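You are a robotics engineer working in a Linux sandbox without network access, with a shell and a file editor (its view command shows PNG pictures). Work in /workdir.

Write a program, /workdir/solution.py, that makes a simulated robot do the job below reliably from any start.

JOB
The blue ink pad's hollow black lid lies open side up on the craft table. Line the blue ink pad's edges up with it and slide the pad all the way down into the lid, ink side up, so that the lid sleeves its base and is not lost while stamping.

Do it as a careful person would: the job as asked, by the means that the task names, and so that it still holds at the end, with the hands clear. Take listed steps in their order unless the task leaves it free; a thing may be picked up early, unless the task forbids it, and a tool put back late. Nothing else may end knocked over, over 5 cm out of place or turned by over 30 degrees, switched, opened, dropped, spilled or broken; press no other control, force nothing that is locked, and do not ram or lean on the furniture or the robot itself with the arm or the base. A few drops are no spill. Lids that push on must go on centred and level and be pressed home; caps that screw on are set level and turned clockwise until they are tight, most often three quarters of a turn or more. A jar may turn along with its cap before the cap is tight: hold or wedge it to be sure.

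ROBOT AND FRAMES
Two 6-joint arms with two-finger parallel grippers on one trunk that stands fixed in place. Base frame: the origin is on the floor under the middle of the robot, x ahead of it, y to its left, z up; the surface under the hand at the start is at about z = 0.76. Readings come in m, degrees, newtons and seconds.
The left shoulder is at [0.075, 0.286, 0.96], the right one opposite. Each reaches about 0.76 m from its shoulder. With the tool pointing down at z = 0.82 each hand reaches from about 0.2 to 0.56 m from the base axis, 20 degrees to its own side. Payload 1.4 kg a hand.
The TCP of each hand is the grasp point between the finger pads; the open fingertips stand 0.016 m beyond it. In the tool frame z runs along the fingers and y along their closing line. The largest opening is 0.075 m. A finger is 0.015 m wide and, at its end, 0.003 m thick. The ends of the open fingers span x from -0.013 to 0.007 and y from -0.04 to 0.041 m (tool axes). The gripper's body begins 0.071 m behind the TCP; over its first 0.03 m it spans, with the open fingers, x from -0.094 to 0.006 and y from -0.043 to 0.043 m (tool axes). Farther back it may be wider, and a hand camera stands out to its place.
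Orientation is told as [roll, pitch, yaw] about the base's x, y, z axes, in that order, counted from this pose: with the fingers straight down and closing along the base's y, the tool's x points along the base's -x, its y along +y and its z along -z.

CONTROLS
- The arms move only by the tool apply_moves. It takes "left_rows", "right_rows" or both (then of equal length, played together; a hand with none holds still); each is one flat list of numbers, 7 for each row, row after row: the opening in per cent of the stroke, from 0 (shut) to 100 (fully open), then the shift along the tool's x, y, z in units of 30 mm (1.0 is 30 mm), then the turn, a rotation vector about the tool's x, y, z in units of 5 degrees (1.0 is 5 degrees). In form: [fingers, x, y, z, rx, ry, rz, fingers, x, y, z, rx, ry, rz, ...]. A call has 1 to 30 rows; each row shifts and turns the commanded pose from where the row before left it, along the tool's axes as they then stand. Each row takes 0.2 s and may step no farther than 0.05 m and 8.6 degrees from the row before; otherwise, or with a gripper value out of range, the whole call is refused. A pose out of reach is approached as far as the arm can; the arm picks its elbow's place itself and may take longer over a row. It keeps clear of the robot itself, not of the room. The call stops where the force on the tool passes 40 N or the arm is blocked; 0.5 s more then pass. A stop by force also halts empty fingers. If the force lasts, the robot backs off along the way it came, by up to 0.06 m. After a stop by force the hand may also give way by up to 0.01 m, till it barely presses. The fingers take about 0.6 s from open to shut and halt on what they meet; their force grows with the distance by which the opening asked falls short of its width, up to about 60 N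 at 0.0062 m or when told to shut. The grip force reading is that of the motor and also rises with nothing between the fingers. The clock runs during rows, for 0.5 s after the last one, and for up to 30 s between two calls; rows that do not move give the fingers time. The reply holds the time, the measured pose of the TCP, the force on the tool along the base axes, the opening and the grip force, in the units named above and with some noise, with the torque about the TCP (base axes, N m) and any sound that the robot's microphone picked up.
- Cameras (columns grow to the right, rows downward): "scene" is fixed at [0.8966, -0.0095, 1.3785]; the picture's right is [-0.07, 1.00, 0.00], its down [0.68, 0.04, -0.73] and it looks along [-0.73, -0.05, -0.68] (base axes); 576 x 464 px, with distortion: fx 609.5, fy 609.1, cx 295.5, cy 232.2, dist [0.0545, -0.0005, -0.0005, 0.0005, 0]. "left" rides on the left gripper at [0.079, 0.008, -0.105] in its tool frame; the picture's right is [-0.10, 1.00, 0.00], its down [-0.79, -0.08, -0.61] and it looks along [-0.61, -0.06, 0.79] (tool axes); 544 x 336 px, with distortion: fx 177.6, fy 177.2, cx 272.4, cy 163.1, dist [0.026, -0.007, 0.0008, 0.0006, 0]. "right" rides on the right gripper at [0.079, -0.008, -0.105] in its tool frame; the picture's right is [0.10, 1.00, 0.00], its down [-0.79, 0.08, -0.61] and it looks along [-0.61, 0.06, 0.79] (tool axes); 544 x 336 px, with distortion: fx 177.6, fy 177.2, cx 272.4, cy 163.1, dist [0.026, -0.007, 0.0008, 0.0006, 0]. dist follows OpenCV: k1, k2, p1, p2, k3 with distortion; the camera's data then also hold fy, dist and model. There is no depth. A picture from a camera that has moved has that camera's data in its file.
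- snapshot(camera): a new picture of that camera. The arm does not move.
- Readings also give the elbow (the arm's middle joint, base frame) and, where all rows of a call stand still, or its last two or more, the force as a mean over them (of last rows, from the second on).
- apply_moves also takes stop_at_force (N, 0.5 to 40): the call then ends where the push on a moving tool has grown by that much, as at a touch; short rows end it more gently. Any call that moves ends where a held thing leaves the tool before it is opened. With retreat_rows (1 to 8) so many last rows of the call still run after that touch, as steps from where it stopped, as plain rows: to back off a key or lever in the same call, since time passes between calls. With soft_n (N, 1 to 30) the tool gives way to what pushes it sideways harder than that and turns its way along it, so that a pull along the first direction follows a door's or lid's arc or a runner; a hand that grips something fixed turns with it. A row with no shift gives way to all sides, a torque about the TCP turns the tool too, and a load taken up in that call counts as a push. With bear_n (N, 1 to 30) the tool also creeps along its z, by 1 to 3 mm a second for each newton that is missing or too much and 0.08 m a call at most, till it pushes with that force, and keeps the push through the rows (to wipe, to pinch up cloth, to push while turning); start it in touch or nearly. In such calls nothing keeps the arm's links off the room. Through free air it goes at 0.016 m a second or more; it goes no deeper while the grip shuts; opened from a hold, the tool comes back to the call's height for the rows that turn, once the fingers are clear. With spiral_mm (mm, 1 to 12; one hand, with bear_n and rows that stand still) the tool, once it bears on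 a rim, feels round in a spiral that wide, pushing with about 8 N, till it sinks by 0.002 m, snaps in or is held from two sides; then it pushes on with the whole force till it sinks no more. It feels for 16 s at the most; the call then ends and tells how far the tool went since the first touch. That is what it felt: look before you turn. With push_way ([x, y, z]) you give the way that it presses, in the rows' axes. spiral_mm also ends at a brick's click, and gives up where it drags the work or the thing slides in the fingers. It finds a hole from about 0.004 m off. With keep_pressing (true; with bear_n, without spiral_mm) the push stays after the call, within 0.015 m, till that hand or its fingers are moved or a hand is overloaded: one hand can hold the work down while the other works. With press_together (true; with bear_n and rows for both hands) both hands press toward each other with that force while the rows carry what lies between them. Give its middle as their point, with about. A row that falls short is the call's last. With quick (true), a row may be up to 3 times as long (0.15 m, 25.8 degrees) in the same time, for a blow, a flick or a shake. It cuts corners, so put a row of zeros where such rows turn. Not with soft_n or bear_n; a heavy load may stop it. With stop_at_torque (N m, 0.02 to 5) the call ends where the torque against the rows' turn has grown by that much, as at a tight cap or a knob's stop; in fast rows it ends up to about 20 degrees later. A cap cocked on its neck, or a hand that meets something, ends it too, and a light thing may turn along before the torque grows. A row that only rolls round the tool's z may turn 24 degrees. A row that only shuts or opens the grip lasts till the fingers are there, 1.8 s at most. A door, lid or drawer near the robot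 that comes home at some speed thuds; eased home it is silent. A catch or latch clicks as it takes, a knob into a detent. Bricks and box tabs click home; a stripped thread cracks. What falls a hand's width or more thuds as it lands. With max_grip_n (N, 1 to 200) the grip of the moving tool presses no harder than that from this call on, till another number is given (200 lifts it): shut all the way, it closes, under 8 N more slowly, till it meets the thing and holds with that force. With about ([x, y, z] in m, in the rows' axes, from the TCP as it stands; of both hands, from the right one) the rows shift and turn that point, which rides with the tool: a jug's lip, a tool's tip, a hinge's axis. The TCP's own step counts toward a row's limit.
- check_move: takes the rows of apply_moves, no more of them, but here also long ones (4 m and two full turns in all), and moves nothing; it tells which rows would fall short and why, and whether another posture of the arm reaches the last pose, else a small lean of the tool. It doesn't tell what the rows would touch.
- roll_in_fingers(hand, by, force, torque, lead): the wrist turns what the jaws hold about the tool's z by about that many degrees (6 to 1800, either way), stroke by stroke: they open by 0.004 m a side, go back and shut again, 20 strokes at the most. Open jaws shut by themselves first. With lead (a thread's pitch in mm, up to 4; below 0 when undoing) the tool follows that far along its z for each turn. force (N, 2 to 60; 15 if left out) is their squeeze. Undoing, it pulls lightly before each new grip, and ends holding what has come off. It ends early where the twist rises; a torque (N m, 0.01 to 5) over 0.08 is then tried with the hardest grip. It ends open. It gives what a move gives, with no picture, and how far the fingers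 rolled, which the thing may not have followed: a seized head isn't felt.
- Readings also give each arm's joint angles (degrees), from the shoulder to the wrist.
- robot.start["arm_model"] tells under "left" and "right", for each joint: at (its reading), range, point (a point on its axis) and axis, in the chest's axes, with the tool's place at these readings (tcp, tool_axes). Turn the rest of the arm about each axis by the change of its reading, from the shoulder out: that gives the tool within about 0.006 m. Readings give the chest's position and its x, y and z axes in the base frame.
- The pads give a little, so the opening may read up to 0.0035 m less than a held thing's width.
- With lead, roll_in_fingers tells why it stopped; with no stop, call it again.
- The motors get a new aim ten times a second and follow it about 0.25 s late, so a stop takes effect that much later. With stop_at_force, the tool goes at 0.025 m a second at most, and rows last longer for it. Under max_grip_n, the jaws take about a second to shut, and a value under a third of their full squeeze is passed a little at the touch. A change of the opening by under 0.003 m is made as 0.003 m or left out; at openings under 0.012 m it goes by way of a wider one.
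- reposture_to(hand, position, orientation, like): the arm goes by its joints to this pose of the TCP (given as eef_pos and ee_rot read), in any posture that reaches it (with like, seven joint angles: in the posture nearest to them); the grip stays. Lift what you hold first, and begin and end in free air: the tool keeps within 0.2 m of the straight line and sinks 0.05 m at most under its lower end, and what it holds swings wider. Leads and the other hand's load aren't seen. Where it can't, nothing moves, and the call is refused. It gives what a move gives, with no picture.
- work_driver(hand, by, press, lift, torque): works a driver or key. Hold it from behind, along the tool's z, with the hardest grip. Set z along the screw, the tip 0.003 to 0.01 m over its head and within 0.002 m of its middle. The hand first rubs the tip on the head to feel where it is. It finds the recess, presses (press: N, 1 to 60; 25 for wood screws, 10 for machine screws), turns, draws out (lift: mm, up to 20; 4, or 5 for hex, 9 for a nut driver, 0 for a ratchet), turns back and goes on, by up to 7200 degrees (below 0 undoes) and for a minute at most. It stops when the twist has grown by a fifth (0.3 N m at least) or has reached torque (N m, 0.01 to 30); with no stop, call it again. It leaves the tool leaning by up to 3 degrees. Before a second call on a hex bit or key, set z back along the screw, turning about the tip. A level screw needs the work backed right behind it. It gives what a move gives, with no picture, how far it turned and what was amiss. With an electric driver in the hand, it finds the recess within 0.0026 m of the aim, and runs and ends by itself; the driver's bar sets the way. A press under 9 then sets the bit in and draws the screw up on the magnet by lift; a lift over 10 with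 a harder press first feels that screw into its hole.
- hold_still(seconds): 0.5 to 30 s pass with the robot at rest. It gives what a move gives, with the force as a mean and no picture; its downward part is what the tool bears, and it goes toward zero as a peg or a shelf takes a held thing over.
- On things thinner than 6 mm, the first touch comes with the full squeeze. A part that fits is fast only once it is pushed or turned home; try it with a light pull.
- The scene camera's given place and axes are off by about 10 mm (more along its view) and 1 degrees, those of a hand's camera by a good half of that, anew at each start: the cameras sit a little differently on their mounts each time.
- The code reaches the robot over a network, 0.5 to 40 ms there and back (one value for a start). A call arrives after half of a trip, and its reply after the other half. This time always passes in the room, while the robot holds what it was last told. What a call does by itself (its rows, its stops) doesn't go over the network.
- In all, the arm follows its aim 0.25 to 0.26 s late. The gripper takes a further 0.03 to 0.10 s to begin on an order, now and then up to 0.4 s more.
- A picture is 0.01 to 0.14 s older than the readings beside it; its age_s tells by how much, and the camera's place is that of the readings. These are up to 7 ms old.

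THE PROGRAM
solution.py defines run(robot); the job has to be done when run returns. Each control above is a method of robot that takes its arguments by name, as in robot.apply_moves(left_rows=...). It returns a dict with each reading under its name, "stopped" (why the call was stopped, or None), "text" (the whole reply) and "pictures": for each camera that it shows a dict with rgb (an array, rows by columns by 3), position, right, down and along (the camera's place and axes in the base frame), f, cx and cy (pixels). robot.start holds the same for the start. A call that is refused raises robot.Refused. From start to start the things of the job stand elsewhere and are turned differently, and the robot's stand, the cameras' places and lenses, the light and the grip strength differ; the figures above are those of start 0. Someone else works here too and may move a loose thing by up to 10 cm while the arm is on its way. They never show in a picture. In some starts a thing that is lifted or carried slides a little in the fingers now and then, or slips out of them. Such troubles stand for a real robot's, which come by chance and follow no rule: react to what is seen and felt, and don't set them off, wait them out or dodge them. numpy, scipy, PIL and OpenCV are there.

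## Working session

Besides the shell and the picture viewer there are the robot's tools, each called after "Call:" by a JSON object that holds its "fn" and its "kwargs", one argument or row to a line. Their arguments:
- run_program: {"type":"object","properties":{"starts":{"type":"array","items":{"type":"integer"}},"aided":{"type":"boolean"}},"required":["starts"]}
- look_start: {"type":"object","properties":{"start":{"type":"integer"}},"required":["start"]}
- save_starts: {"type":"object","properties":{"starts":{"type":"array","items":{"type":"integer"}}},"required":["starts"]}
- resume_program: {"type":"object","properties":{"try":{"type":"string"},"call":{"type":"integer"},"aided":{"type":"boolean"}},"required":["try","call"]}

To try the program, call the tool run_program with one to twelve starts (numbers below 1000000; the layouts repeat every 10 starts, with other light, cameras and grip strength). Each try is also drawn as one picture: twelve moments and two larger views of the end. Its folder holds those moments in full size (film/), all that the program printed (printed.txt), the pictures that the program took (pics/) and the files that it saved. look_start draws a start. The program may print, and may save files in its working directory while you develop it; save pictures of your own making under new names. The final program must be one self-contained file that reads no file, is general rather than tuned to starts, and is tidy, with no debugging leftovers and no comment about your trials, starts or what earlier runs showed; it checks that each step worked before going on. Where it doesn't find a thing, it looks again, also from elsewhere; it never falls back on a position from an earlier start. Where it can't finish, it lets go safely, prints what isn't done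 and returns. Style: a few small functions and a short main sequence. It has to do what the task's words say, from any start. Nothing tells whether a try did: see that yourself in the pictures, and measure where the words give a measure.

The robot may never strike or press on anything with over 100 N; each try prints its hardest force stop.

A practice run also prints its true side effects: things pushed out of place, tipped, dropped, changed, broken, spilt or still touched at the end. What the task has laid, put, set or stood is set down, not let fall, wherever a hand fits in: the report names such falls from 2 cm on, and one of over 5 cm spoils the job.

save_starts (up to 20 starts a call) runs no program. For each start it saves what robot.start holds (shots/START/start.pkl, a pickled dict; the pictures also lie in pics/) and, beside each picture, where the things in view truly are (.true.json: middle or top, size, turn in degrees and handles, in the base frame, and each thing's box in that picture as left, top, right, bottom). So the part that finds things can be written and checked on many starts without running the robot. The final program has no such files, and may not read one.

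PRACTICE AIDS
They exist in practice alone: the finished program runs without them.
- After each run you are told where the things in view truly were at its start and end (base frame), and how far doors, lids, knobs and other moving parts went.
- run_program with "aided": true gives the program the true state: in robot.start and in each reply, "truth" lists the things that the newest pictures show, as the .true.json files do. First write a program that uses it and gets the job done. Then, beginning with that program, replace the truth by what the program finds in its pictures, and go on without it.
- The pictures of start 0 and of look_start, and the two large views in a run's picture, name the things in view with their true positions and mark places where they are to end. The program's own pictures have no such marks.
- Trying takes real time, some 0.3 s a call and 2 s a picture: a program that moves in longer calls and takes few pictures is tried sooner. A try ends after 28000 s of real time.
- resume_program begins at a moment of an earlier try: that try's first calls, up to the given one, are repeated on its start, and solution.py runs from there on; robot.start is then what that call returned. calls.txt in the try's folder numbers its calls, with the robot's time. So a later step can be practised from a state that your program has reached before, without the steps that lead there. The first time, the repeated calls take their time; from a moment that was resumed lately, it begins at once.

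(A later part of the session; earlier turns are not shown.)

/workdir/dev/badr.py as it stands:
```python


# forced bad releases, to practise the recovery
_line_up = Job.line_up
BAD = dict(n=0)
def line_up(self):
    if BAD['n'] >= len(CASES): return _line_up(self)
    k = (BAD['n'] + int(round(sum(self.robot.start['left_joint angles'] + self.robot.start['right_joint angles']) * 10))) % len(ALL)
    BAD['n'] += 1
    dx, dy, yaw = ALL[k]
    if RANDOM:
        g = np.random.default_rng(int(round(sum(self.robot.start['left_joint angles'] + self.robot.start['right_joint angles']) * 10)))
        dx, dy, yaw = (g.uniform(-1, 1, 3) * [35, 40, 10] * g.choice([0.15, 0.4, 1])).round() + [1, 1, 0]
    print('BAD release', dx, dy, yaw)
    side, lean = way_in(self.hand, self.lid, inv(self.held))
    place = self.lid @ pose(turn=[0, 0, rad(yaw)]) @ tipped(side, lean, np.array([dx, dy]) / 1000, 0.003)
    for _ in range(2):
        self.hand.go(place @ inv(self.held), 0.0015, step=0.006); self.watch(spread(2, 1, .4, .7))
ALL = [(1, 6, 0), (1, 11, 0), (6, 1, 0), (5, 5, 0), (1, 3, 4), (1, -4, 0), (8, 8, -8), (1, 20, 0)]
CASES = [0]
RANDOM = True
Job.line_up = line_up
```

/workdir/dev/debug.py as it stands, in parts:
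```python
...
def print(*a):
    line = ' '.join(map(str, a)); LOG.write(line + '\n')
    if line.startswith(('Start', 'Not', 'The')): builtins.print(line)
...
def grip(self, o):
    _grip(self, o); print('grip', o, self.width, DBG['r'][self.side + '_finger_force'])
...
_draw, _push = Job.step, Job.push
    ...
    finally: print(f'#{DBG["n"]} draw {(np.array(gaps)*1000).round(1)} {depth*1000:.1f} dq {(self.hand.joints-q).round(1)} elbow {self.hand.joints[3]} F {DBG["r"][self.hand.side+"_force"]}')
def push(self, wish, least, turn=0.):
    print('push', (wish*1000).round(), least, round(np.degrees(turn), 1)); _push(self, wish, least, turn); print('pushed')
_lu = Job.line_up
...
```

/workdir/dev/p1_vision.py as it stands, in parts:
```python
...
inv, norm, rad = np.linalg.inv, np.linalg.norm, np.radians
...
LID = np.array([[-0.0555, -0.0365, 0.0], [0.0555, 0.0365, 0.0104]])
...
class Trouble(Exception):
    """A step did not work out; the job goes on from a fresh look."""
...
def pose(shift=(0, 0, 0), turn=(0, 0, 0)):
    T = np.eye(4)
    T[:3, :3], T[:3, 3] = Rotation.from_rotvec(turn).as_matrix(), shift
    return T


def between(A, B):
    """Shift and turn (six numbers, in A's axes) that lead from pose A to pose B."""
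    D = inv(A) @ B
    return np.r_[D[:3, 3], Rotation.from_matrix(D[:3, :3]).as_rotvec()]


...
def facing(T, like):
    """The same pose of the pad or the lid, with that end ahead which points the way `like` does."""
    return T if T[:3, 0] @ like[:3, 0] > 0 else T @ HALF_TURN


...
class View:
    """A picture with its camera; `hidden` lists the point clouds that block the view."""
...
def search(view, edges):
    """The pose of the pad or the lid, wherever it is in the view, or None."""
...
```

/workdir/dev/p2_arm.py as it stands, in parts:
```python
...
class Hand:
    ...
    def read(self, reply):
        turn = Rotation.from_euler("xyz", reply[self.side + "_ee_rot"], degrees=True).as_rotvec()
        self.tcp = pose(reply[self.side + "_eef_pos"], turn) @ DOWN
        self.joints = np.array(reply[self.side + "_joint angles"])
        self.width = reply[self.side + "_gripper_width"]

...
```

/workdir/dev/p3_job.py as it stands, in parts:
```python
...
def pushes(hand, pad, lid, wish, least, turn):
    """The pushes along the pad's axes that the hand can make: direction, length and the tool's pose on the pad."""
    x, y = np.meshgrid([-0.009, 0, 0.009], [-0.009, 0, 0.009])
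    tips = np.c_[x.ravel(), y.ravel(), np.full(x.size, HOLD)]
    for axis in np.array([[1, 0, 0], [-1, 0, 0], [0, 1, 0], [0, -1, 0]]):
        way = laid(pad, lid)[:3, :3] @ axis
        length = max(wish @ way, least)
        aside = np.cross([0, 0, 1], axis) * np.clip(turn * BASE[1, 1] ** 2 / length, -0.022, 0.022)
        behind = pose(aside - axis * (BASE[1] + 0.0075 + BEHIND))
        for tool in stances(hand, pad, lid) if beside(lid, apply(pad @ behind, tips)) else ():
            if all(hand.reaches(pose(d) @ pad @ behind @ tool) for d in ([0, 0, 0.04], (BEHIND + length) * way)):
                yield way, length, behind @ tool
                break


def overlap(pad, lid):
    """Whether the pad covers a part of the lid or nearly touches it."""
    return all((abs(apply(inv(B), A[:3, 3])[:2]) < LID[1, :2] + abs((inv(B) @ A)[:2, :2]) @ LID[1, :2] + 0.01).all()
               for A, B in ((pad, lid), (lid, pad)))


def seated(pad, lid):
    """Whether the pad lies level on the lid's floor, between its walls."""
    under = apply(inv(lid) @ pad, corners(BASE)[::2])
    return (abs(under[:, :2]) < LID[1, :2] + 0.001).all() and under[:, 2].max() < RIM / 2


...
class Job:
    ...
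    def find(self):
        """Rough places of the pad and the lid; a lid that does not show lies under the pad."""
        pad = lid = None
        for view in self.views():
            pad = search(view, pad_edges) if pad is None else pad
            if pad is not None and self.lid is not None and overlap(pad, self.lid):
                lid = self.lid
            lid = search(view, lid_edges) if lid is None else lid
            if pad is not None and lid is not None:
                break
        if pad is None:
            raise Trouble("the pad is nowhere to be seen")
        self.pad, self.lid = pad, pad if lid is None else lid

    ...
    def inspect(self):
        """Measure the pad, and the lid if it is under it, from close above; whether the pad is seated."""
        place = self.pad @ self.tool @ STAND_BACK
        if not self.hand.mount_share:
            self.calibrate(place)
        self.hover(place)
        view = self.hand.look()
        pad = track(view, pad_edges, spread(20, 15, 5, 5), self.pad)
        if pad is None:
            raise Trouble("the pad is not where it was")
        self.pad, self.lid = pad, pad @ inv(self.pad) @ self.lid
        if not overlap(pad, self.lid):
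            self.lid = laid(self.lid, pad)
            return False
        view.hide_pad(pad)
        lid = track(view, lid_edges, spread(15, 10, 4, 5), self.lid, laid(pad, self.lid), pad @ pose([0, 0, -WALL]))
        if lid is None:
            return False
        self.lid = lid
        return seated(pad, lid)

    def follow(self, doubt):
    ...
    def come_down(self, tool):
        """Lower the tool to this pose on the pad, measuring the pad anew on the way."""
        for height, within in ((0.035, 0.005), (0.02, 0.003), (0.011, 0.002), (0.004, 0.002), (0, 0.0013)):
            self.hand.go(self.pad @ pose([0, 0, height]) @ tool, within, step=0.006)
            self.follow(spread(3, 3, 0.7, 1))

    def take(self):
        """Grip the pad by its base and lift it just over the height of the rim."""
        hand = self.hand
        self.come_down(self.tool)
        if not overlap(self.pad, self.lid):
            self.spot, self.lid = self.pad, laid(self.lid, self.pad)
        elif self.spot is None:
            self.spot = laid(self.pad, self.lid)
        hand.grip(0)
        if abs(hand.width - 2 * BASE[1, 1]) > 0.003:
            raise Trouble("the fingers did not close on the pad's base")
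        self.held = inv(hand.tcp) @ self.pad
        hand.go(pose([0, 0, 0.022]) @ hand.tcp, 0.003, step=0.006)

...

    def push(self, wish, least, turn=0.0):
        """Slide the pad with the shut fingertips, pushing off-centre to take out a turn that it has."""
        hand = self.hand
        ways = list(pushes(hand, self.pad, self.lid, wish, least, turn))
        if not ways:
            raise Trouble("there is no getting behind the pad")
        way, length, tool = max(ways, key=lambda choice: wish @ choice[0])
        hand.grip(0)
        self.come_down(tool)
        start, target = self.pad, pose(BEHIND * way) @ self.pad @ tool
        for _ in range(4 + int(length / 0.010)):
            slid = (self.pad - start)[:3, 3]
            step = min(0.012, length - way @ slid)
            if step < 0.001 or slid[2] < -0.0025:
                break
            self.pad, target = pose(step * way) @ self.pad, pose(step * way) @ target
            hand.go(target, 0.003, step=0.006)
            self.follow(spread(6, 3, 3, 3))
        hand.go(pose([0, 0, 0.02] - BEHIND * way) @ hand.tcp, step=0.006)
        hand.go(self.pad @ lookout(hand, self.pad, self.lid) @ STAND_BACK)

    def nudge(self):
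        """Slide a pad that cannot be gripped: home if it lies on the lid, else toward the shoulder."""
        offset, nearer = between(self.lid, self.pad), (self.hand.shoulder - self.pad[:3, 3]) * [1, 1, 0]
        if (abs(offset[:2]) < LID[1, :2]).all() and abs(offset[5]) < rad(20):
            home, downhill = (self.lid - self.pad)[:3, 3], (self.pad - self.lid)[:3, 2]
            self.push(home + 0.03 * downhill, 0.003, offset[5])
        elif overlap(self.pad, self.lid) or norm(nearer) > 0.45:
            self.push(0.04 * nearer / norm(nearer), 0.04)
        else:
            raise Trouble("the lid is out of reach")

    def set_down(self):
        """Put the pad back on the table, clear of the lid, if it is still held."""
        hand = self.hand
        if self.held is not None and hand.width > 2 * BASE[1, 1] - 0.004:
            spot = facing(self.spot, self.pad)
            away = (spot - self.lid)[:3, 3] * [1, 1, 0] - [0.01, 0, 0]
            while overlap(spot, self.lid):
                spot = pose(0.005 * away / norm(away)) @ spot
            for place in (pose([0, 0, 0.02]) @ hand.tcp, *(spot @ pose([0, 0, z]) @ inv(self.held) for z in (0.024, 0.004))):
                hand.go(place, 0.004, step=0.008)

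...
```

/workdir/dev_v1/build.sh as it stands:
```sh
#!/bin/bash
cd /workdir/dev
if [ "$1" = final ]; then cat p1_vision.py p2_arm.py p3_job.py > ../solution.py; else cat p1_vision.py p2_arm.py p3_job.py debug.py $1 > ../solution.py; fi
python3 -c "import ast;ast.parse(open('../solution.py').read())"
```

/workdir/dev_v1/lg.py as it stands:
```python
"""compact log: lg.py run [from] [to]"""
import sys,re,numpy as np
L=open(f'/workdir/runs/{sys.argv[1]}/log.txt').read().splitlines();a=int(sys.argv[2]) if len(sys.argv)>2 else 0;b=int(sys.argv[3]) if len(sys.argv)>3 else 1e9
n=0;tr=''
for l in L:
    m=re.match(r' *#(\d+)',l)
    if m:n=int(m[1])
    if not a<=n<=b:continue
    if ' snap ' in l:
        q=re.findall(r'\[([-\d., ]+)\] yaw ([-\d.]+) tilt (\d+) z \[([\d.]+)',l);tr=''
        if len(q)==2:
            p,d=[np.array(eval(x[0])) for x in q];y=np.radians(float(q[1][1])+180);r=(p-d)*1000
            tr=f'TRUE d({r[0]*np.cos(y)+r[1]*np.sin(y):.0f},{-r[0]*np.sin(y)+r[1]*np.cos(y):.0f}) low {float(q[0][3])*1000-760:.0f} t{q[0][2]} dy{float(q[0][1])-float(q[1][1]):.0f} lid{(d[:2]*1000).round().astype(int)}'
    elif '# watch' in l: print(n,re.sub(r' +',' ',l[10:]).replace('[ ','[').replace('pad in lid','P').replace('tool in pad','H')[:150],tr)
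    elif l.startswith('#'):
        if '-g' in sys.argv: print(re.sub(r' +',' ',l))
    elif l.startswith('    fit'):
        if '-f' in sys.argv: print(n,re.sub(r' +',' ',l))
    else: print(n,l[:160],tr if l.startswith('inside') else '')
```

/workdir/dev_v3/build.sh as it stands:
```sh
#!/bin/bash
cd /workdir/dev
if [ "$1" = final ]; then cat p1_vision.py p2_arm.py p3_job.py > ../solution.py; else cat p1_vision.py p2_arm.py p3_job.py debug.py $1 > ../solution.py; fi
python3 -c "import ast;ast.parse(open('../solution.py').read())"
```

View /workdir/runs/019_start33/film.png

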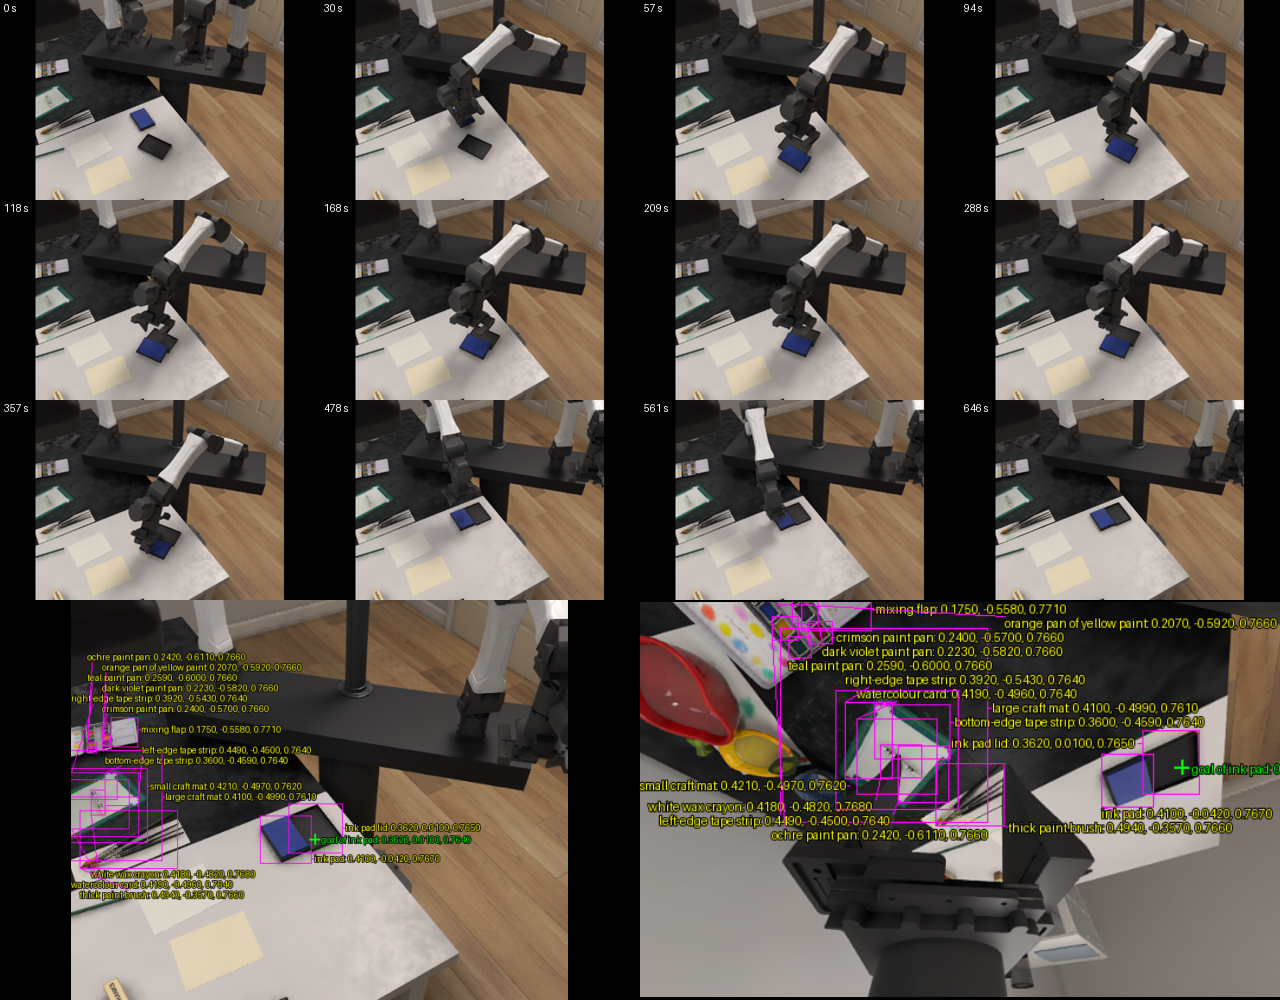

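```bash
cd /workdir; python3 dev/lg.py 019_start33 0 120 2>&1 | cut -c1-200 | head -70; grep -n "snap" runs/019_start33/log.txt | head -30 | cut -c1-200
```

```text
3 choose True left [390.8 -50.7 774. ] [ 0.1  1.9 45.9] [515.   45.3 776. ] [ 0.6  0.7 75.7] [  0.   0. -21.] [0. 0. 0.] 
7 choose True left [407.2 -51.7 762.6] [-1.6  0.4 42.8] [536.2  37.3 760.5] [-1.5  0.9 72.6] [  0.   0. -21.] [0. 0. 0.] 
26 grip 0 0.0671 38.0 
32 True gaps [5.8 -73.1] depth -19.2 lean 0 P [4.6 74.7 36.7] [-7.2 -3.1 0. ] H [0. -0.4 -21.1] [0. -0.1 -0.2] TRUE d(4,75) low 28 t8 dy0 lid[530  50]
35 True gaps [3.1 -37.7] depth -15.2 lean 0 P [1.9 39.5 33.3] [-7.5 -3.5 0.2] H [0.1 -0.4 -20.9] [0.1 -0.1 -0.3] TRUE d(1,40) low 25 t8 dy0 lid[530  50]
37 True gaps [2.3 -17.7] depth -8.5 lean 0 P [1.1 19.4 26. ] [-6.3 -3.7 0.2] H [-0.1 -0. -20.7] [0.1 -0.1 -0.2] TRUE d(-0,20) low 18 t7 dy0 lid[530  50]
39 True gaps [4.4 4.6] depth -8.9 lean 0 P [3. -3.2 26.7] [-6.5 -3.8 -0.1] H [-0.1 -0.7 -20.7] [0.1 0. -0.3] TRUE d(2,-3) low 19 t8 dy0 lid[530  50]
42 True gaps [4.9 3.9] depth -2.4 lean 0 P [3.6 -2.4 19.7] [-6.3 -3.4 -0. ] H [0. -0.2 -21. ] [0. -0.1 -0.2] TRUE d(3,-2) low 12 t7 dy0 lid[530  50]
42 BAD release 34.0 31.0 -1.0 
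48 True gaps [32.7 31.1] depth -1.5 lean 0 P [30.7 -30.5 19.1] [-6.5 -3.6 -1.1] H [0.2 -0.4 -21.2] [0. -0. -0.3] TRUE d(30,-30) low 12 t7 dy-1 lid[530  50]
50 True gaps [32.6 31.7] depth -3.9 lean 0 P [30.6 -31.2 21.6] [-6.4 -3.7 -1.1] H [0.2 -0.4 -20.9] [-0. -0. -0.3] TRUE d(30,-30) low 15 t7 dy-1 lid[530  50]
50 grip 100 0.075 0.0 
53 choose False left [586.8  58.8 773.5] [ 9.2  6.2 67.9] [529.3  46.8 762.1] [-1.3 -0.9 73.3] [  0.   11.1 -19.8] [ 28.9 -28.9  86.6] 
55 inside False [ 28.4 -49.5   8.1] [10.9  0.3 -5.3] t 56.6 TRUE d(28,-50) low 0 t12 dy-5 lid[530  50]
55 choose False left [586.7  57.3 771.9] [ 8.   6.  67.5] [531.3  44.5 762.5] [-1.1 -1.  73. ] [  0.3  10.7 -20. ] [ 27.4 -28.7  86.9] 
57 inside False [ 28.3 -49.4   8. ] [10.9  0.4 -5.3] t 57.8 TRUE d(28,-50) low 0 t12 dy-5 lid[530  50]
57 push [-36.  17.   0.] 0.04 0.0 
57 grip 0 0.0 15.3 
88 pushed 
88 grip 100 0.0746 0.0 
90 choose False left [545.3  75.3 771.5] [11.7  7.8 71.4] [531.9  44.6 763.4] [-1.1 -1.2 73.1] [ -0.1   9.5 -20. ] [ 23.4 -23.   87.8] 
92 choose False left [544.8  75.6 770.9] [11.9  8.  71.3] [531.3  44.9 762.8] [-0.9 -1.  73.1] [ -0.1   9.5 -20. ] [ 23.4 -23.   87.8] 
94 push [ -6. -33.  -9.] 0.003 -1.5 
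94 grip 0 0.0 18.9 
3:  #3 snap scene ink pad: [0.41, -0.042, 0.767] yaw -135.0 tilt 0 z [0.76, 0.774] ink pad lid: [0.53, 0.05, 0.765] yaw -105.0 tilt 0 z [0.76, 0.77]
11:  #5 snap left ink pad: [0.41, -0.042, 0.767] yaw -135.0 tilt 0 z [0.76, 0.774] ink pad lid: [0.53, 0.05, 0.765] yaw -105.0 tilt 0 z [0.76, 0.77]
16:  #7 snap left ink pad: [0.41, -0.042, 0.767] yaw -135.0 tilt 0 z [0.76, 0.774] ink pad lid: [0.53, 0.05, 0.765] yaw -105.0 tilt 0 z [0.76, 0.77]
22:  #9 snap left ink pad: [0.41, -0.042, 0.767] yaw -135.0 tilt 0 z [0.76, 0.774] ink pad lid: [0.53, 0.05, 0.765] yaw -105.0 tilt 0 z [0.76, 0.77]
27:  #11 snap left ink pad: [0.41, -0.042, 0.767] yaw -135.0 tilt 0 z [0.76, 0.774] ink pad lid: [0.53, 0.05, 0.765] yaw -105.0 tilt 0 z [0.76, 0.77]
32:  #13 snap left ink pad: [0.41, -0.042, 0.767] yaw -135.0 tilt 0 z [0.76, 0.774] ink pad lid: [0.53, 0.05, 0.765] yaw -105.0 tilt 0 z [0.76, 0.77]
37:  #20 snap left ink pad: [0.41, -0.042, 0.767] yaw -135.0 tilt 0 z [0.76, 0.774] ink pad lid: [0.53, 0.05, 0.765] yaw -105.0 tilt 0 z [0.76, 0.77]
42:  #23 snap left ink pad: [0.41, -0.042, 0.767] yaw -135.0 tilt 0 z [0.76, 0.774] ink pad lid: [0.53, 0.05, 0.765] yaw -105.0 tilt 0 z [0.76, 0.77]
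47:  #26 snap left ink pad: [0.41, -0.042, 0.767] yaw -135.0 tilt 0 z [0.76, 0.774] ink pad lid: [0.53, 0.05, 0.765] yaw -105.0 tilt 0 z [0.76, 0.77]
54:  #32 snap left ink pad: [0.459, 0.073, 0.802] yaw -105.0 tilt 8 z [0.788, 0.815] ink pad lid: [0.53, 0.05, 0.765] yaw -105.0 tilt 0 z [0.76, 0.77]
63:  #35 snap left ink pad: [0.492, 0.061, 0.799] yaw -105.0 tilt 8 z [0.785, 0.813] ink pad lid: [0.53, 0.05, 0.765] yaw -105.0 tilt 0 z [0.76, 0.77]
72:  #37 snap left ink pad: [0.511, 0.055, 0.792] yaw -105.0 tilt 7 z [0.778, 0.805] ink pad lid: [0.53, 0.05, 0.765] yaw -105.0 tilt 0 z [0.76, 0.77]
81:  #39 snap left ink pad: [0.533, 0.051, 0.793] yaw -105.0 tilt 8 z [0.779, 0.807] ink pad lid: [0.53, 0.05, 0.765] yaw -105.0 tilt 0 z [0.76, 0.77]
90:  #42 snap left ink pad: [0.533, 0.052, 0.786] yaw -105.0 tilt 7 z [0.772, 0.799] ink pad lid: [0.53, 0.05, 0.765] yaw -105.0 tilt 0 z [0.76, 0.77]
100:  #48 snap left ink pad: [0.567, 0.071, 0.785] yaw -106.0 tilt 7 z [0.772, 0.799] ink pad lid: [0.53, 0.05, 0.765] yaw -105.0 tilt 0 z [0.76, 0.77]
109:  #50 snap left ink pad: [0.567, 0.071, 0.788] yaw -106.0 tilt 7 z [0.775, 0.802] ink pad lid: [0.53, 0.05, 0.765] yaw -105.0 tilt 0 z [0.76, 0.77]
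119:  #53 snap left ink pad: [0.585, 0.064, 0.775] yaw -110.0 tilt 12 z [0.76, 0.79] ink pad lid: [0.53, 0.05, 0.765] yaw -105.0 tilt 0 z [0.76, 0.77]
123:  #55 snap left ink pad: [0.585, 0.064, 0.775] yaw -110.0 tilt 12 z [0.76, 0.79] ink pad lid: [0.53, 0.05, 0.765] yaw -105.0 tilt 0 z [0.76, 0.77]
139:  #57 snap left ink pad: [0.585, 0.064, 0.775] yaw -110.0 tilt 12 z [0.76, 0.79] ink pad lid: [0.53, 0.05, 0.765] yaw -105.0 tilt 0 z [0.76, 0.77]
156:  #61 snap left ink pad: [0.585, 0.064, 0.775] yaw -110.0 tilt 12 z [0.76, 0.79] ink pad lid: [0.53, 0.05, 0.765] yaw -105.0 tilt 0 z [0.76, 0.77]
161:  #66 snap left ink pad: [0.585, 0.064, 0.775] yaw -110.0 tilt 12 z [0.76, 0.79] ink pad lid: [0.53, 0.05, 0.765] yaw -105.0 tilt 0 z [0.76, 0.77]
166:  #70 snap left ink pad: [0.582, 0.065, 0.775] yaw -108.0 tilt 13 z [0.76, 0.791] ink pad lid: [0.53, 0.05, 0.765] yaw -105.0 tilt 0 z [0.76, 0.77]
171:  #73 snap left ink pad: [0.582, 0.065, 0.775] yaw -108.0 tilt 13 z [0.76, 0.791] ink pad lid: [0.53, 0.05, 0.765] yaw -105.0 tilt 0 z [0.76, 0.77]
176:  #77 snap left ink pad: [0.582, 0.065, 0.775] yaw -108.0 tilt 13 z [0.76, 0.791] ink pad lid: [0.53, 0.05, 0.765] yaw -105.0 tilt 0 z [0.76, 0.77]
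181:  #80 snap left ink pad: [0.559, 0.074, 0.776] yaw -107.0 tilt 16 z [0.76, 0.792] ink pad lid: [0.51, 0.059, 0.765] yaw -106.0 tilt 0 z [0.76, 0.771]
186:  #82 snap left ink pad: [0.548, 0.079, 0.776] yaw -107.0 tilt 16 z [0.76, 0.792] ink pad lid: [0.499, 0.064, 0.765] yaw -107.0 tilt 0 z [0.76, 0.77]
191:  #84 snap left ink pad: [0.546, 0.08, 0.776] yaw -107.0 tilt 16 z [0.76, 0.792] ink pad lid: [0.497, 0.065, 0.765] yaw -107.0 tilt 0 z [0.76, 0.77]
196:  #86 snap left ink pad: [0.544, 0.08, 0.776] yaw -107.0 tilt 16 z [0.76, 0.792] ink pad lid: [0.496, 0.065, 0.765] yaw -107.0 tilt 0 z [0.76, 0.77]
204:  #90 snap left ink pad: [0.544, 0.081, 0.776] yaw -107.0 tilt 16 z [0.76, 0.792] ink pad lid: [0.495, 0.065, 0.765] yaw -107.0 tilt 0 z [0.76, 0.77]
208:  #92 snap left ink pad: [0.544, 0.081, 0.776] yaw -107.0 tilt 16 z [0.76, 0.792] ink pad lid: [0.495, 0.065, 0.765] yaw -107.0 tilt 0 z [0.76, 0.77]
```

```bash
cd /workdir; for s in 41 40 89; do echo == $s; python3 dev/lg.py 019_start$s 2>&1 | grep -v "^[0-9]* True gaps\|grip 100\|^[0-9]* room" | cut -c1-170 | awk '!/choose/ || !(c++%2)' | head -48; done
```

```text
== 41
3 choose True right [ 460.5 -171.9  758.8] [-1.1  0.4 45.8] [580.7 -78.  758.2] [-0.8 -0.2 75.4] [  5.5   0.  -21.7] [  0. -20.   0.] 
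7 Starting over: the pad is not where it was. 
11 choose True right [ 360.1 -115.9  762.3] [-0.6 -1.8 43.4] [570.6 -50.5 769.2] [-1.1 -1.6 74.8] [  5.5   0.  -21.7] [  0. -20.   0.] 
24 grip 0 0.067 36.2 
41 BAD release 3.0 -1.0 -1.0 
54 inside False [-1.   7.  11.4] [ 0.4 -0.5 -2.8] t 52.8 TRUE d(-1,7) low 10 t0 dy-3 lid[565 -56]
54 choose True right [561.7 -51.3 773.9] [-0.9 -1.4 72.2] [569.1 -52.2 762.8] [-1.6 -1.2 75. ] [  8.    0.  -21.4] [  0. -30.   0.] 
56 inside False [-1.1  7.  11.4] [-0.1 -0.4 -2.9] t 54.0 TRUE d(-1,7) low 10 t0 dy-3 lid[565 -56]
74 grip 0 0.067 36.7 
115 inside False [-0.2 -2.7  7.1] [-7.4 -0.  -0.9] t 98.0 TRUE d(0,-1) low 1 t8 dy-1 lid[566 -56]
115 choose False right [571.  -50.4 771.4] [-7.8 -6.5 71.7] [568.8 -49.5 764.2] [-1.5 -1.8 72.8] [  6.7  -2.8 -21.4] [ -7.2 -24.9   1.6] 
118 inside False [-0.5 -2.6  7.2] [-7.5 -0.2 -0.9] t 99.9 TRUE d(0,-1) low 1 t8 dy-1 lid[566 -56]
118 push [-6.  2. -8.] 0.003 -0.9 
118 grip 0 0.0 25.1 
142 pushed 
146 inside False [-0.4 -1.6  7. ] [-7.5  0.  -0.9] t 126.3 TRUE d(0,0) low 1 t8 dy-1 lid[564 -55]
146 choose False right [569.2 -50.6 771.5] [-8.2 -6.5 71.1] [568.1 -49.8 764.5] [-1.8 -1.8 72.2] [  6.7  -2.8 -21.4] [ -7.3 -24.9   1.6] 
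149 inside False [-0.5 -1.7  7.1] [-7.6 -0.1 -1. ] t 128.2 TRUE d(0,0) low 1 t8 dy-1 lid[564 -55]
149 push [-5.  2. -8.] 0.003 -1.0 
149 grip 0 0.0 34.5 
174 pushed 
178 inside False [-0.2 -0.9  6.8] [-7.3  0.1 -0.8] t 155.5 TRUE d(1,0) low 1 t8 dy-1 lid[561 -53]
178 choose False right [564.  -47.2 770.8] [-7.7 -6.4 70.6] [563.5 -46.8 764. ] [-1.4 -1.9 71.6] [  6.8  -2.7 -21.4] [ -7.2 -25.    1.6] 
181 inside False [-0.3 -0.9  6.6] [-7.3  0.3 -0.7] t 157.4 TRUE d(1,0) low 1 t8 dy-1 lid[561 -53]
181 push [-4.  2. -7.] 0.003 -0.7 
181 grip 0 0.0 34.5 
204 pushed 
208 inside False [-0.2 -0.7  6.7] [-7.4  0.4 -0.5] t 182.7 TRUE d(1,0) low 1 t8 dy-1 lid[559 -52]
208 choose False right [562.5 -46.9 771.3] [-8.  -6.4 70.1] [562.2 -46.4 764.5] [-1.3 -2.2 70.9] [  6.9  -2.8 -21.4] [ -7.3 -25.3   1.6] 
211 inside False [-0.3 -0.8  6.7] [-7.4  0.2 -0.7] t 184.7 TRUE d(1,0) low 1 t8 dy-1 lid[559 -52]
211 push [-4.  2. -7.] 0.003 -0.7 
211 grip 0 0.0 29.0 
241 pushed 
245 inside True [-0.5 -0.   2.6] [ 0.3 -0.   0. ] t 214.9 TRUE d(0,0) low 1 t0 dy0 lid[556 -50]
247 The pad is seated in its lid. 
== 40
3 choose True right [ 412.2 -120.1  764. ] [-0.2  0.4 45.7] [534.2 -26.4 765.7] [ 0.  -0.4 75.3] [  2.8   0.  -21.6] [  0. -10.   0.] 
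12 Starting over: the pad is not where it was. 
15 choose True right [ 481.3 -147.2  756.7] [ 0.5  0.6 46.1] [527.3 -12.7 754.4] [ 0.3  1.2 77.7] [  5.5   0.  -21.7] [  0. -20.   0.] 
30 grip 0 0.0672 35.2 
34 Starting over: the right arm was stopped: stopped in row 17 (right hand): the held thing left the tool; the commanded pose is now the measured one. 
38 choose True right [456.8 -33.2 764.6] [-6.9 -5.1 76.6] [524.5 -15.9 758.1] [ 0.6  0.4 77.5] [  2.8   0.  -21.6] [  0. -10.   0.] 
40 inside False [-32.1  71.1   7.4] [-9.6  0.  -1.5] t 44.3 TRUE d(-31,70) low 0 t9 dy-1 lid[530 -21]
42 inside False [-32.6  71.4   7.2] [-9.8  0.  -1.6] t 45.9 TRUE d(-31,70) low 0 t9 dy-1 lid[530 -21]
59 grip 0 0.0669 36.0 
75 BAD release -1.0 1.0 0.0 
87 choose True right [533.8 -21.5 769.4] [ 0.2  0.3 76.6] [528.1 -26.2 757.7] [-1.9  1.1 76.4] [  8.    0.  -21.4] [  0. -30.   0.] 
89 inside False [ 4.5 -5.3 12.2] [-0.2 -0.9 -0.3] t 82.4 TRUE d(5,-5) low 10 t0 dy0 lid[525 -26]
91 inside False [ 4.7 -5.  11.4] [ 0.2 -0.3 -0.2] t 83.6 TRUE d(5,-5) low 10 t0 dy0 lid[525 -26]
110 grip 0 0.0669 35.4 
113 Starting over: the right arm was stopped: stopped in row 4 (right hand): the held thing left the tool; the commanded pose is now the measured one. 
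117 choose True right [535.2 -21.  770.4] [ 0.1 -0.3 75.6] [526.8 -24.2 758.8] [-0.2 -0.3 76.5] [  8.    0.  -21.4] [  0. -30.   0.] 
119 inside False [ 4.5 -6.5 11.4] [ 0.5 -0.2 -0.9] t 108.0 TRUE d(5,-6) low 10 t0 dy-1 lid[525 -26]
121 inside False [ 4.3 -6.6 11.7] [-0.2 -0.4 -1. ] t 109.1 TRUE d(5,-6) low 10 t0 dy-1 lid[525 -26]
141 grip 0 0.0669 35.6 
145 Starting over: the right arm was stopped: stopped in row 10 (right hand): the held thing left the tool; the commanded pose is now the measured one. 
149 choose True right [475.7  -5.5 766.2] [-9.6 -7.7 77. ] [527.3 -24.9 758.5] [-0.2 -0.4 76.3] [  2.8   0.  -21.6] [  0. -10.   0.] 
152 inside False [ 3.3 54.4  8.5] [-11.9   0.    0.4] t 136.9 TRUE d(4,55) low 0 t12 dy0 lid[523 -26]
154 inside False [ 3.2 54.4  8.4] [-12.1  -0.    0.4] t 138.1 TRUE d(4,55) low 0 t12 dy0 lid[523 -26]
166 grip 0 0.0672 35.5 
179 Starting over: the pad slipped out of the fingers. 
191 choose True right [ 479.  -150.8  757.6] [ 0.6  0.4 44.9] [525.5 -27.2 758.8] [-4.6  0.6 75.2] [  2.8   0.  -21.6] [  0. -10.   0.] 
193 inside False [-130.9    5.8   -4.5] [  0.1  -1.5 -31.5] t 173.4 TRUE d(-133,9) low 0 t0 dy-32 lid[523 -26]
195 inside False [-132.8    6.9   -2.1] [ -0.2  -1.  -31.7] t 174.7 TRUE d(-133,9) low 0 t0 dy-32 lid[523 -26]
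210 grip 0 0.0672 35.1 
229 Starting over: the pad slipped out of the fingers. 
239 choose True right [ 477.6 -156.1  757.5] [ 0.6  0.3 44.6] [517.1 -24.1 757.9] [ 0.1  1.1 76.4] [  2.8   0.  -21.6] [  0. -10.   0.] 
254 grip 0 0.0672 35.2 
286 choose False right [516.3 -37.  761.1] [-0.5  1.9 73.6] [519.2 -35.1 756.3] [-3.   0.3 72.6] [  4.    1.  -21.7] [  2.7 -14.8  -0.4] 
288 inside True [-1.7  0.5  3.2] [-0.2  0.  -0.2] t 258.4 TRUE d(-1,1) low 1 t0 dy0 lid[515 -33]
290 The pad is seated in its lid. 
== 89
3 choose True left [505.7  65.8 759.9] [   0.1   -0.1 -135.2] [626.6 157.9 758.3] [  -0.8   -0.6 -105.1] [  0.   0. -21.] [0. 0. 0.] 
33 grip 0 0.0671 35.4 
52 BAD release -15.0 -23.0 1.0 
65 choose False left [600.9 144.5 775.7] [-1.2 -0.1 73.1] [633.4 149.1 766.7] [-6.2 -1.7 72. ] [ -0.6   5.9 -21.3] [ 16.7 -14.1  88.9] 
68 inside False [-15.7  32.4  10.5] [-0.1 -0.2 -0.1] t 76.5 TRUE d(-16,32) low 10 t0 dy0 lid[636 156]
71 inside False [-15.7  32.5  10.6] [-0.3 -0.2 -0.1] t 78.6 TRUE d(-16,32) low 10 t0 dy0 lid[636 156]
71 push [36.  5. -9.] 0.003 -0.1 
71 grip 0 0.0 0.2 
99 pushed 
101 choose False left [635.5 137.5 774.9] [-2.7 -1.7 73.5] [640.4 150.1 766.2] [-2.2 -1.1 73.1] [ -0.1   6.5 -21.7] [ 19.1 -18.9  88.5] 
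103 inside False [-15.3   0.5  10.4] [-1.2 -0.  -0.1] t 105.2 TRUE d(-16,2) low 10 t0 dy0 lid[637 156]
105 inside False [-15.3   0.6  10.4] [-1.1 -0.  -0.1] t 106.3 TRUE d(-16,2) low 10 t0 dy0 lid[637 156]
105 push [  5.  15. -10.] 0.003 -0.1 
105 grip 0 0.0 45.9 
130 pushed 
132 choose False left [639.9 146.2 770.7] [-6.   2.5 72.7] [640.4 151.  764.3] [-1.8 -1.  73.5] [  1.9   6.3 -21.7] [ 14.8 -22.5  89.7] 
134 inside False [-7.2 -0.9  6.1] [-1.2  5.  -0.8] t 134.1 TRUE d(-7,0) low 1 t5 dy-1 lid[637 156]
136 inside False [-7.2 -0.9  6. ] [-1.   5.  -0.8] t 135.2 TRUE d(-7,0) low 1 t5 dy-1 lid[637 156]
136 push [ 2. 10. -6.] 0.003 -0.8 
136 grip 0 0.0 22.2 
169 pushed 
171 choose False left [642.4 154.4 766.7] [-2.7 -1.8 72.7] [640.7 153.8 764.3] [-2.  -0.9 73.5] [ -0.1   6.4 -21.7] [ 19.  -18.6  88.5] 
173 inside True [ 0.4 -1.   1.3] [-1.  -0.1 -0.9] t 166.0 TRUE d(1,0) low 1 t0 dy-1 lid[637 156]
175 The pad is seated in its lid. 
```

```bash
cd /workdir; python3 - <<'E'
p='dev/p3_job.py';s=open(p).read()
a=s.index("    def push(self, wish, least, turn=0.0):");b=s.index("        hand.grip(0)\n        self.come_down(tool)")
s=s[:a]+'''    def push(self, way, length, tool):
        """Slide the pad that way with the shut fingertips, and stop early if it sinks."""
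        hand = self.hand
'''+s[b:]
a=s.index("    def nudge(self):");b=s.index("    def set_down(self):")
s=s[:a]+'''    def nudge(self):
        """Slide a pad that cannot be gripped: home if it lies on the lid, else past the lid toward the shoulder."""
        hand, pad, lid = self.hand, self.pad, self.lid
        offset, home, nearer = between(lid, pad), (lid - pad)[:3, 3], (hand.shoulder - pad[:3, 3]) * [1, 1, 0]
        on_top = (abs(offset[:2]) < LID[1, :2]).all()
        if on_top and abs(offset[5]) < rad(20):
            wish = home + 0.03 * (pad - lid)[:3, 2]
            ways = list(pushes(hand, pad, lid, wish, 0.003, offset[5]))
        elif overlap(pad, lid) or norm(nearer) > 0.45:
            wish = 0.04 * nearer / norm(nearer) - 0.1 * home
            ways = [(way, length, tool) for way, length, tool in pushes(hand, pad, lid, wish, 0.04, 0)
                    if on_top or way @ home < 0 or not overlap(pose(length * way) @ pad, lid)]
        else:
            raise Trouble("the lid is out of reach")
        if not ways:
            raise Trouble("there is no getting behind the pad")
        self.push(*max(ways, key=lambda choice: wish @ choice[0]))

'''+s[b:]
s=s.replace('''    """The pushes along the pad's axes that the hand can make: direction, length and the tool's pose on the pad."""
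''','''    """The pushes along the pad's axes that the hand can make: direction, length and the tool's pose on the pad.

    The fingertips stand off-centre by as much as takes out the pad's turn.
    """
''')
open(p,'w').write(s)
p='dev/debug.py';s=open(p).read()
s=s.replace("""def push(self, wish, least, turn=0.):
    print('push', (wish*1000).round(), least, round(np.degrees(turn), 1)); _push(self, wish, least, turn); print('pushed')""","""def push(self, way, length, tool):
    print('push', way.round(2), round(length*1000)); _push(self, way, length, tool); print('pushed')""")
open(p,'w').write(s)
E
cat > dev/t13.py <<'E'
import pickle,re
exec(open('/workdir/dev/p1_vision.py').read())
np.set_printoptions(suppress=True)
d='/workdir/runs/019_start33'
F=pickle.load(open(d+'/fits.pkl','rb'))
tr={int(m[1]):m[2] for m in re.finditer(r'#(\d+) snap \w+ (.*)',open(d+'/log.txt').read())}
seen=set()
for f in F:
    if f['edges']=='lid_edges' and f['n']>50 and f['n'] not in seen and len(seen)<24:
        seen.add(f['n'])
        v=View(f['picture']);v.pose=f['pose'];v.eye=v.pose[:3,3];v.hidden=f['hidden']
        T=search(v,lid_edges)
        best=max((g for g in F if g['n']==f['n'] and g['edges']=='lid_edges'),key=lambda g:g['agree']*g['share'])
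        print(f['n'],'track',best['agree'],round(best['share'],2),(best['T'][:3,3]*1000).round(),'search',None if T is None else (T[:3,3]*1000).round(),re.findall(r'\[(0\.\d+, [-\d.]+), [\d.]+\] yaw',tr[f['n']]))
E
python3 dev/t13.py
```

```text
55 track 174 0.93 [531.  45. 763.] search [531.  45. 762.] ['0.585, 0.064', '0.53, 0.05']
57 track 174 0.93 [532.  45. 763.] search [532.  45. 763.] ['0.585, 0.064', '0.53, 0.05']
92 track 44 0.26 [516.  56. 763.] search [496.  62. 761.] ['0.544, 0.081', '0.495, 0.065']
94 track 38 0.23 [518.  55. 762.] search [496.  62. 760.] ['0.544, 0.081', '0.495, 0.065']
126 track 74 0.45 [511.  56. 763.] search None ['0.552, 0.047', '0.495, 0.065']
128 track 73 0.46 [511.  56. 763.] search None ['0.552, 0.047', '0.495, 0.065']
155 track 43 0.29 [513.  57. 761.] search [480.  67. 760.] ['0.531, 0.053', '0.478, 0.069']
157 track 44 0.29 [513.  57. 762.] search [481.  67. 761.] ['0.531, 0.053', '0.478, 0.069']
185 track 47 0.31 [512.  58. 762.] search [480.  67. 761.] ['0.534, 0.052', '0.478, 0.069']
187 track 45 0.3 [513.  58. 762.] search None ['0.534, 0.052', '0.478, 0.069']
231 track 41 0.27 [505.  57. 763.] search [468.  65. 762.] ['0.525, 0.056', '0.467, 0.069']
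233 track 42 0.28 [506.  57. 762.] search [468.  65. 761.] ['0.525, 0.056', '0.467, 0.069']
260 track 38 0.25 [512.  56. 761.] search None ['0.533, 0.054', '0.467, 0.069']
262 track 35 0.23 [512.  56. 762.] search None ['0.533, 0.054', '0.467, 0.069']
297 track 40 0.28 [524.  54. 759.] search None ['0.532, 0.052', '0.467, 0.069']
299 track 47 0.32 [522.  55. 760.] search None ['0.532, 0.052', '0.467, 0.069']
329 track 39 0.27 [530.  56. 761.] search None ['0.532, 0.052', '0.467, 0.069']
331 track 38 0.25 [513.  58. 762.] search None ['0.532, 0.052', '0.467, 0.069']
352 track 40 0.26 [505.  60. 762.] search None ['0.524, 0.055', '0.464, 0.072']
354 track 41 0.28 [518.  57. 763.] search [466.  70. 761.] ['0.524, 0.055', '0.464, 0.072']
386 track 38 0.25 [510.  59. 761.] search None ['0.534, 0.053', '0.463, 0.072']
388 track 37 0.24 [510.  59. 763.] search None ['0.534, 0.053', '0.463, 0.072']
422 track 57 0.43 [525.  54. 753.] search [452.  75. 761.] ['0.519, 0.058', '0.451, 0.077']
424 track 43 0.49 [527.  57. 750.] search [452.  75. 760.] ['0.519, 0.058', '0.451, 0.077']
```

```bash
cd /workdir; python3 - <<'E'
p='dev/p3_job.py';s=open(p).read()
s=s.replace("""        if lid is None:
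            return False
        self.lid = lid
        return seated(pad, lid)
""","""        lid = search(view, lid_edges) if lid is None else lid
        if lid is None:
            return False
        self.lid = facing(lid, pad)
        return seated(pad, lid)
""")
open(p,'w').write(s)
E
dev/build.sh badr.py
```

```text
(no output)
```

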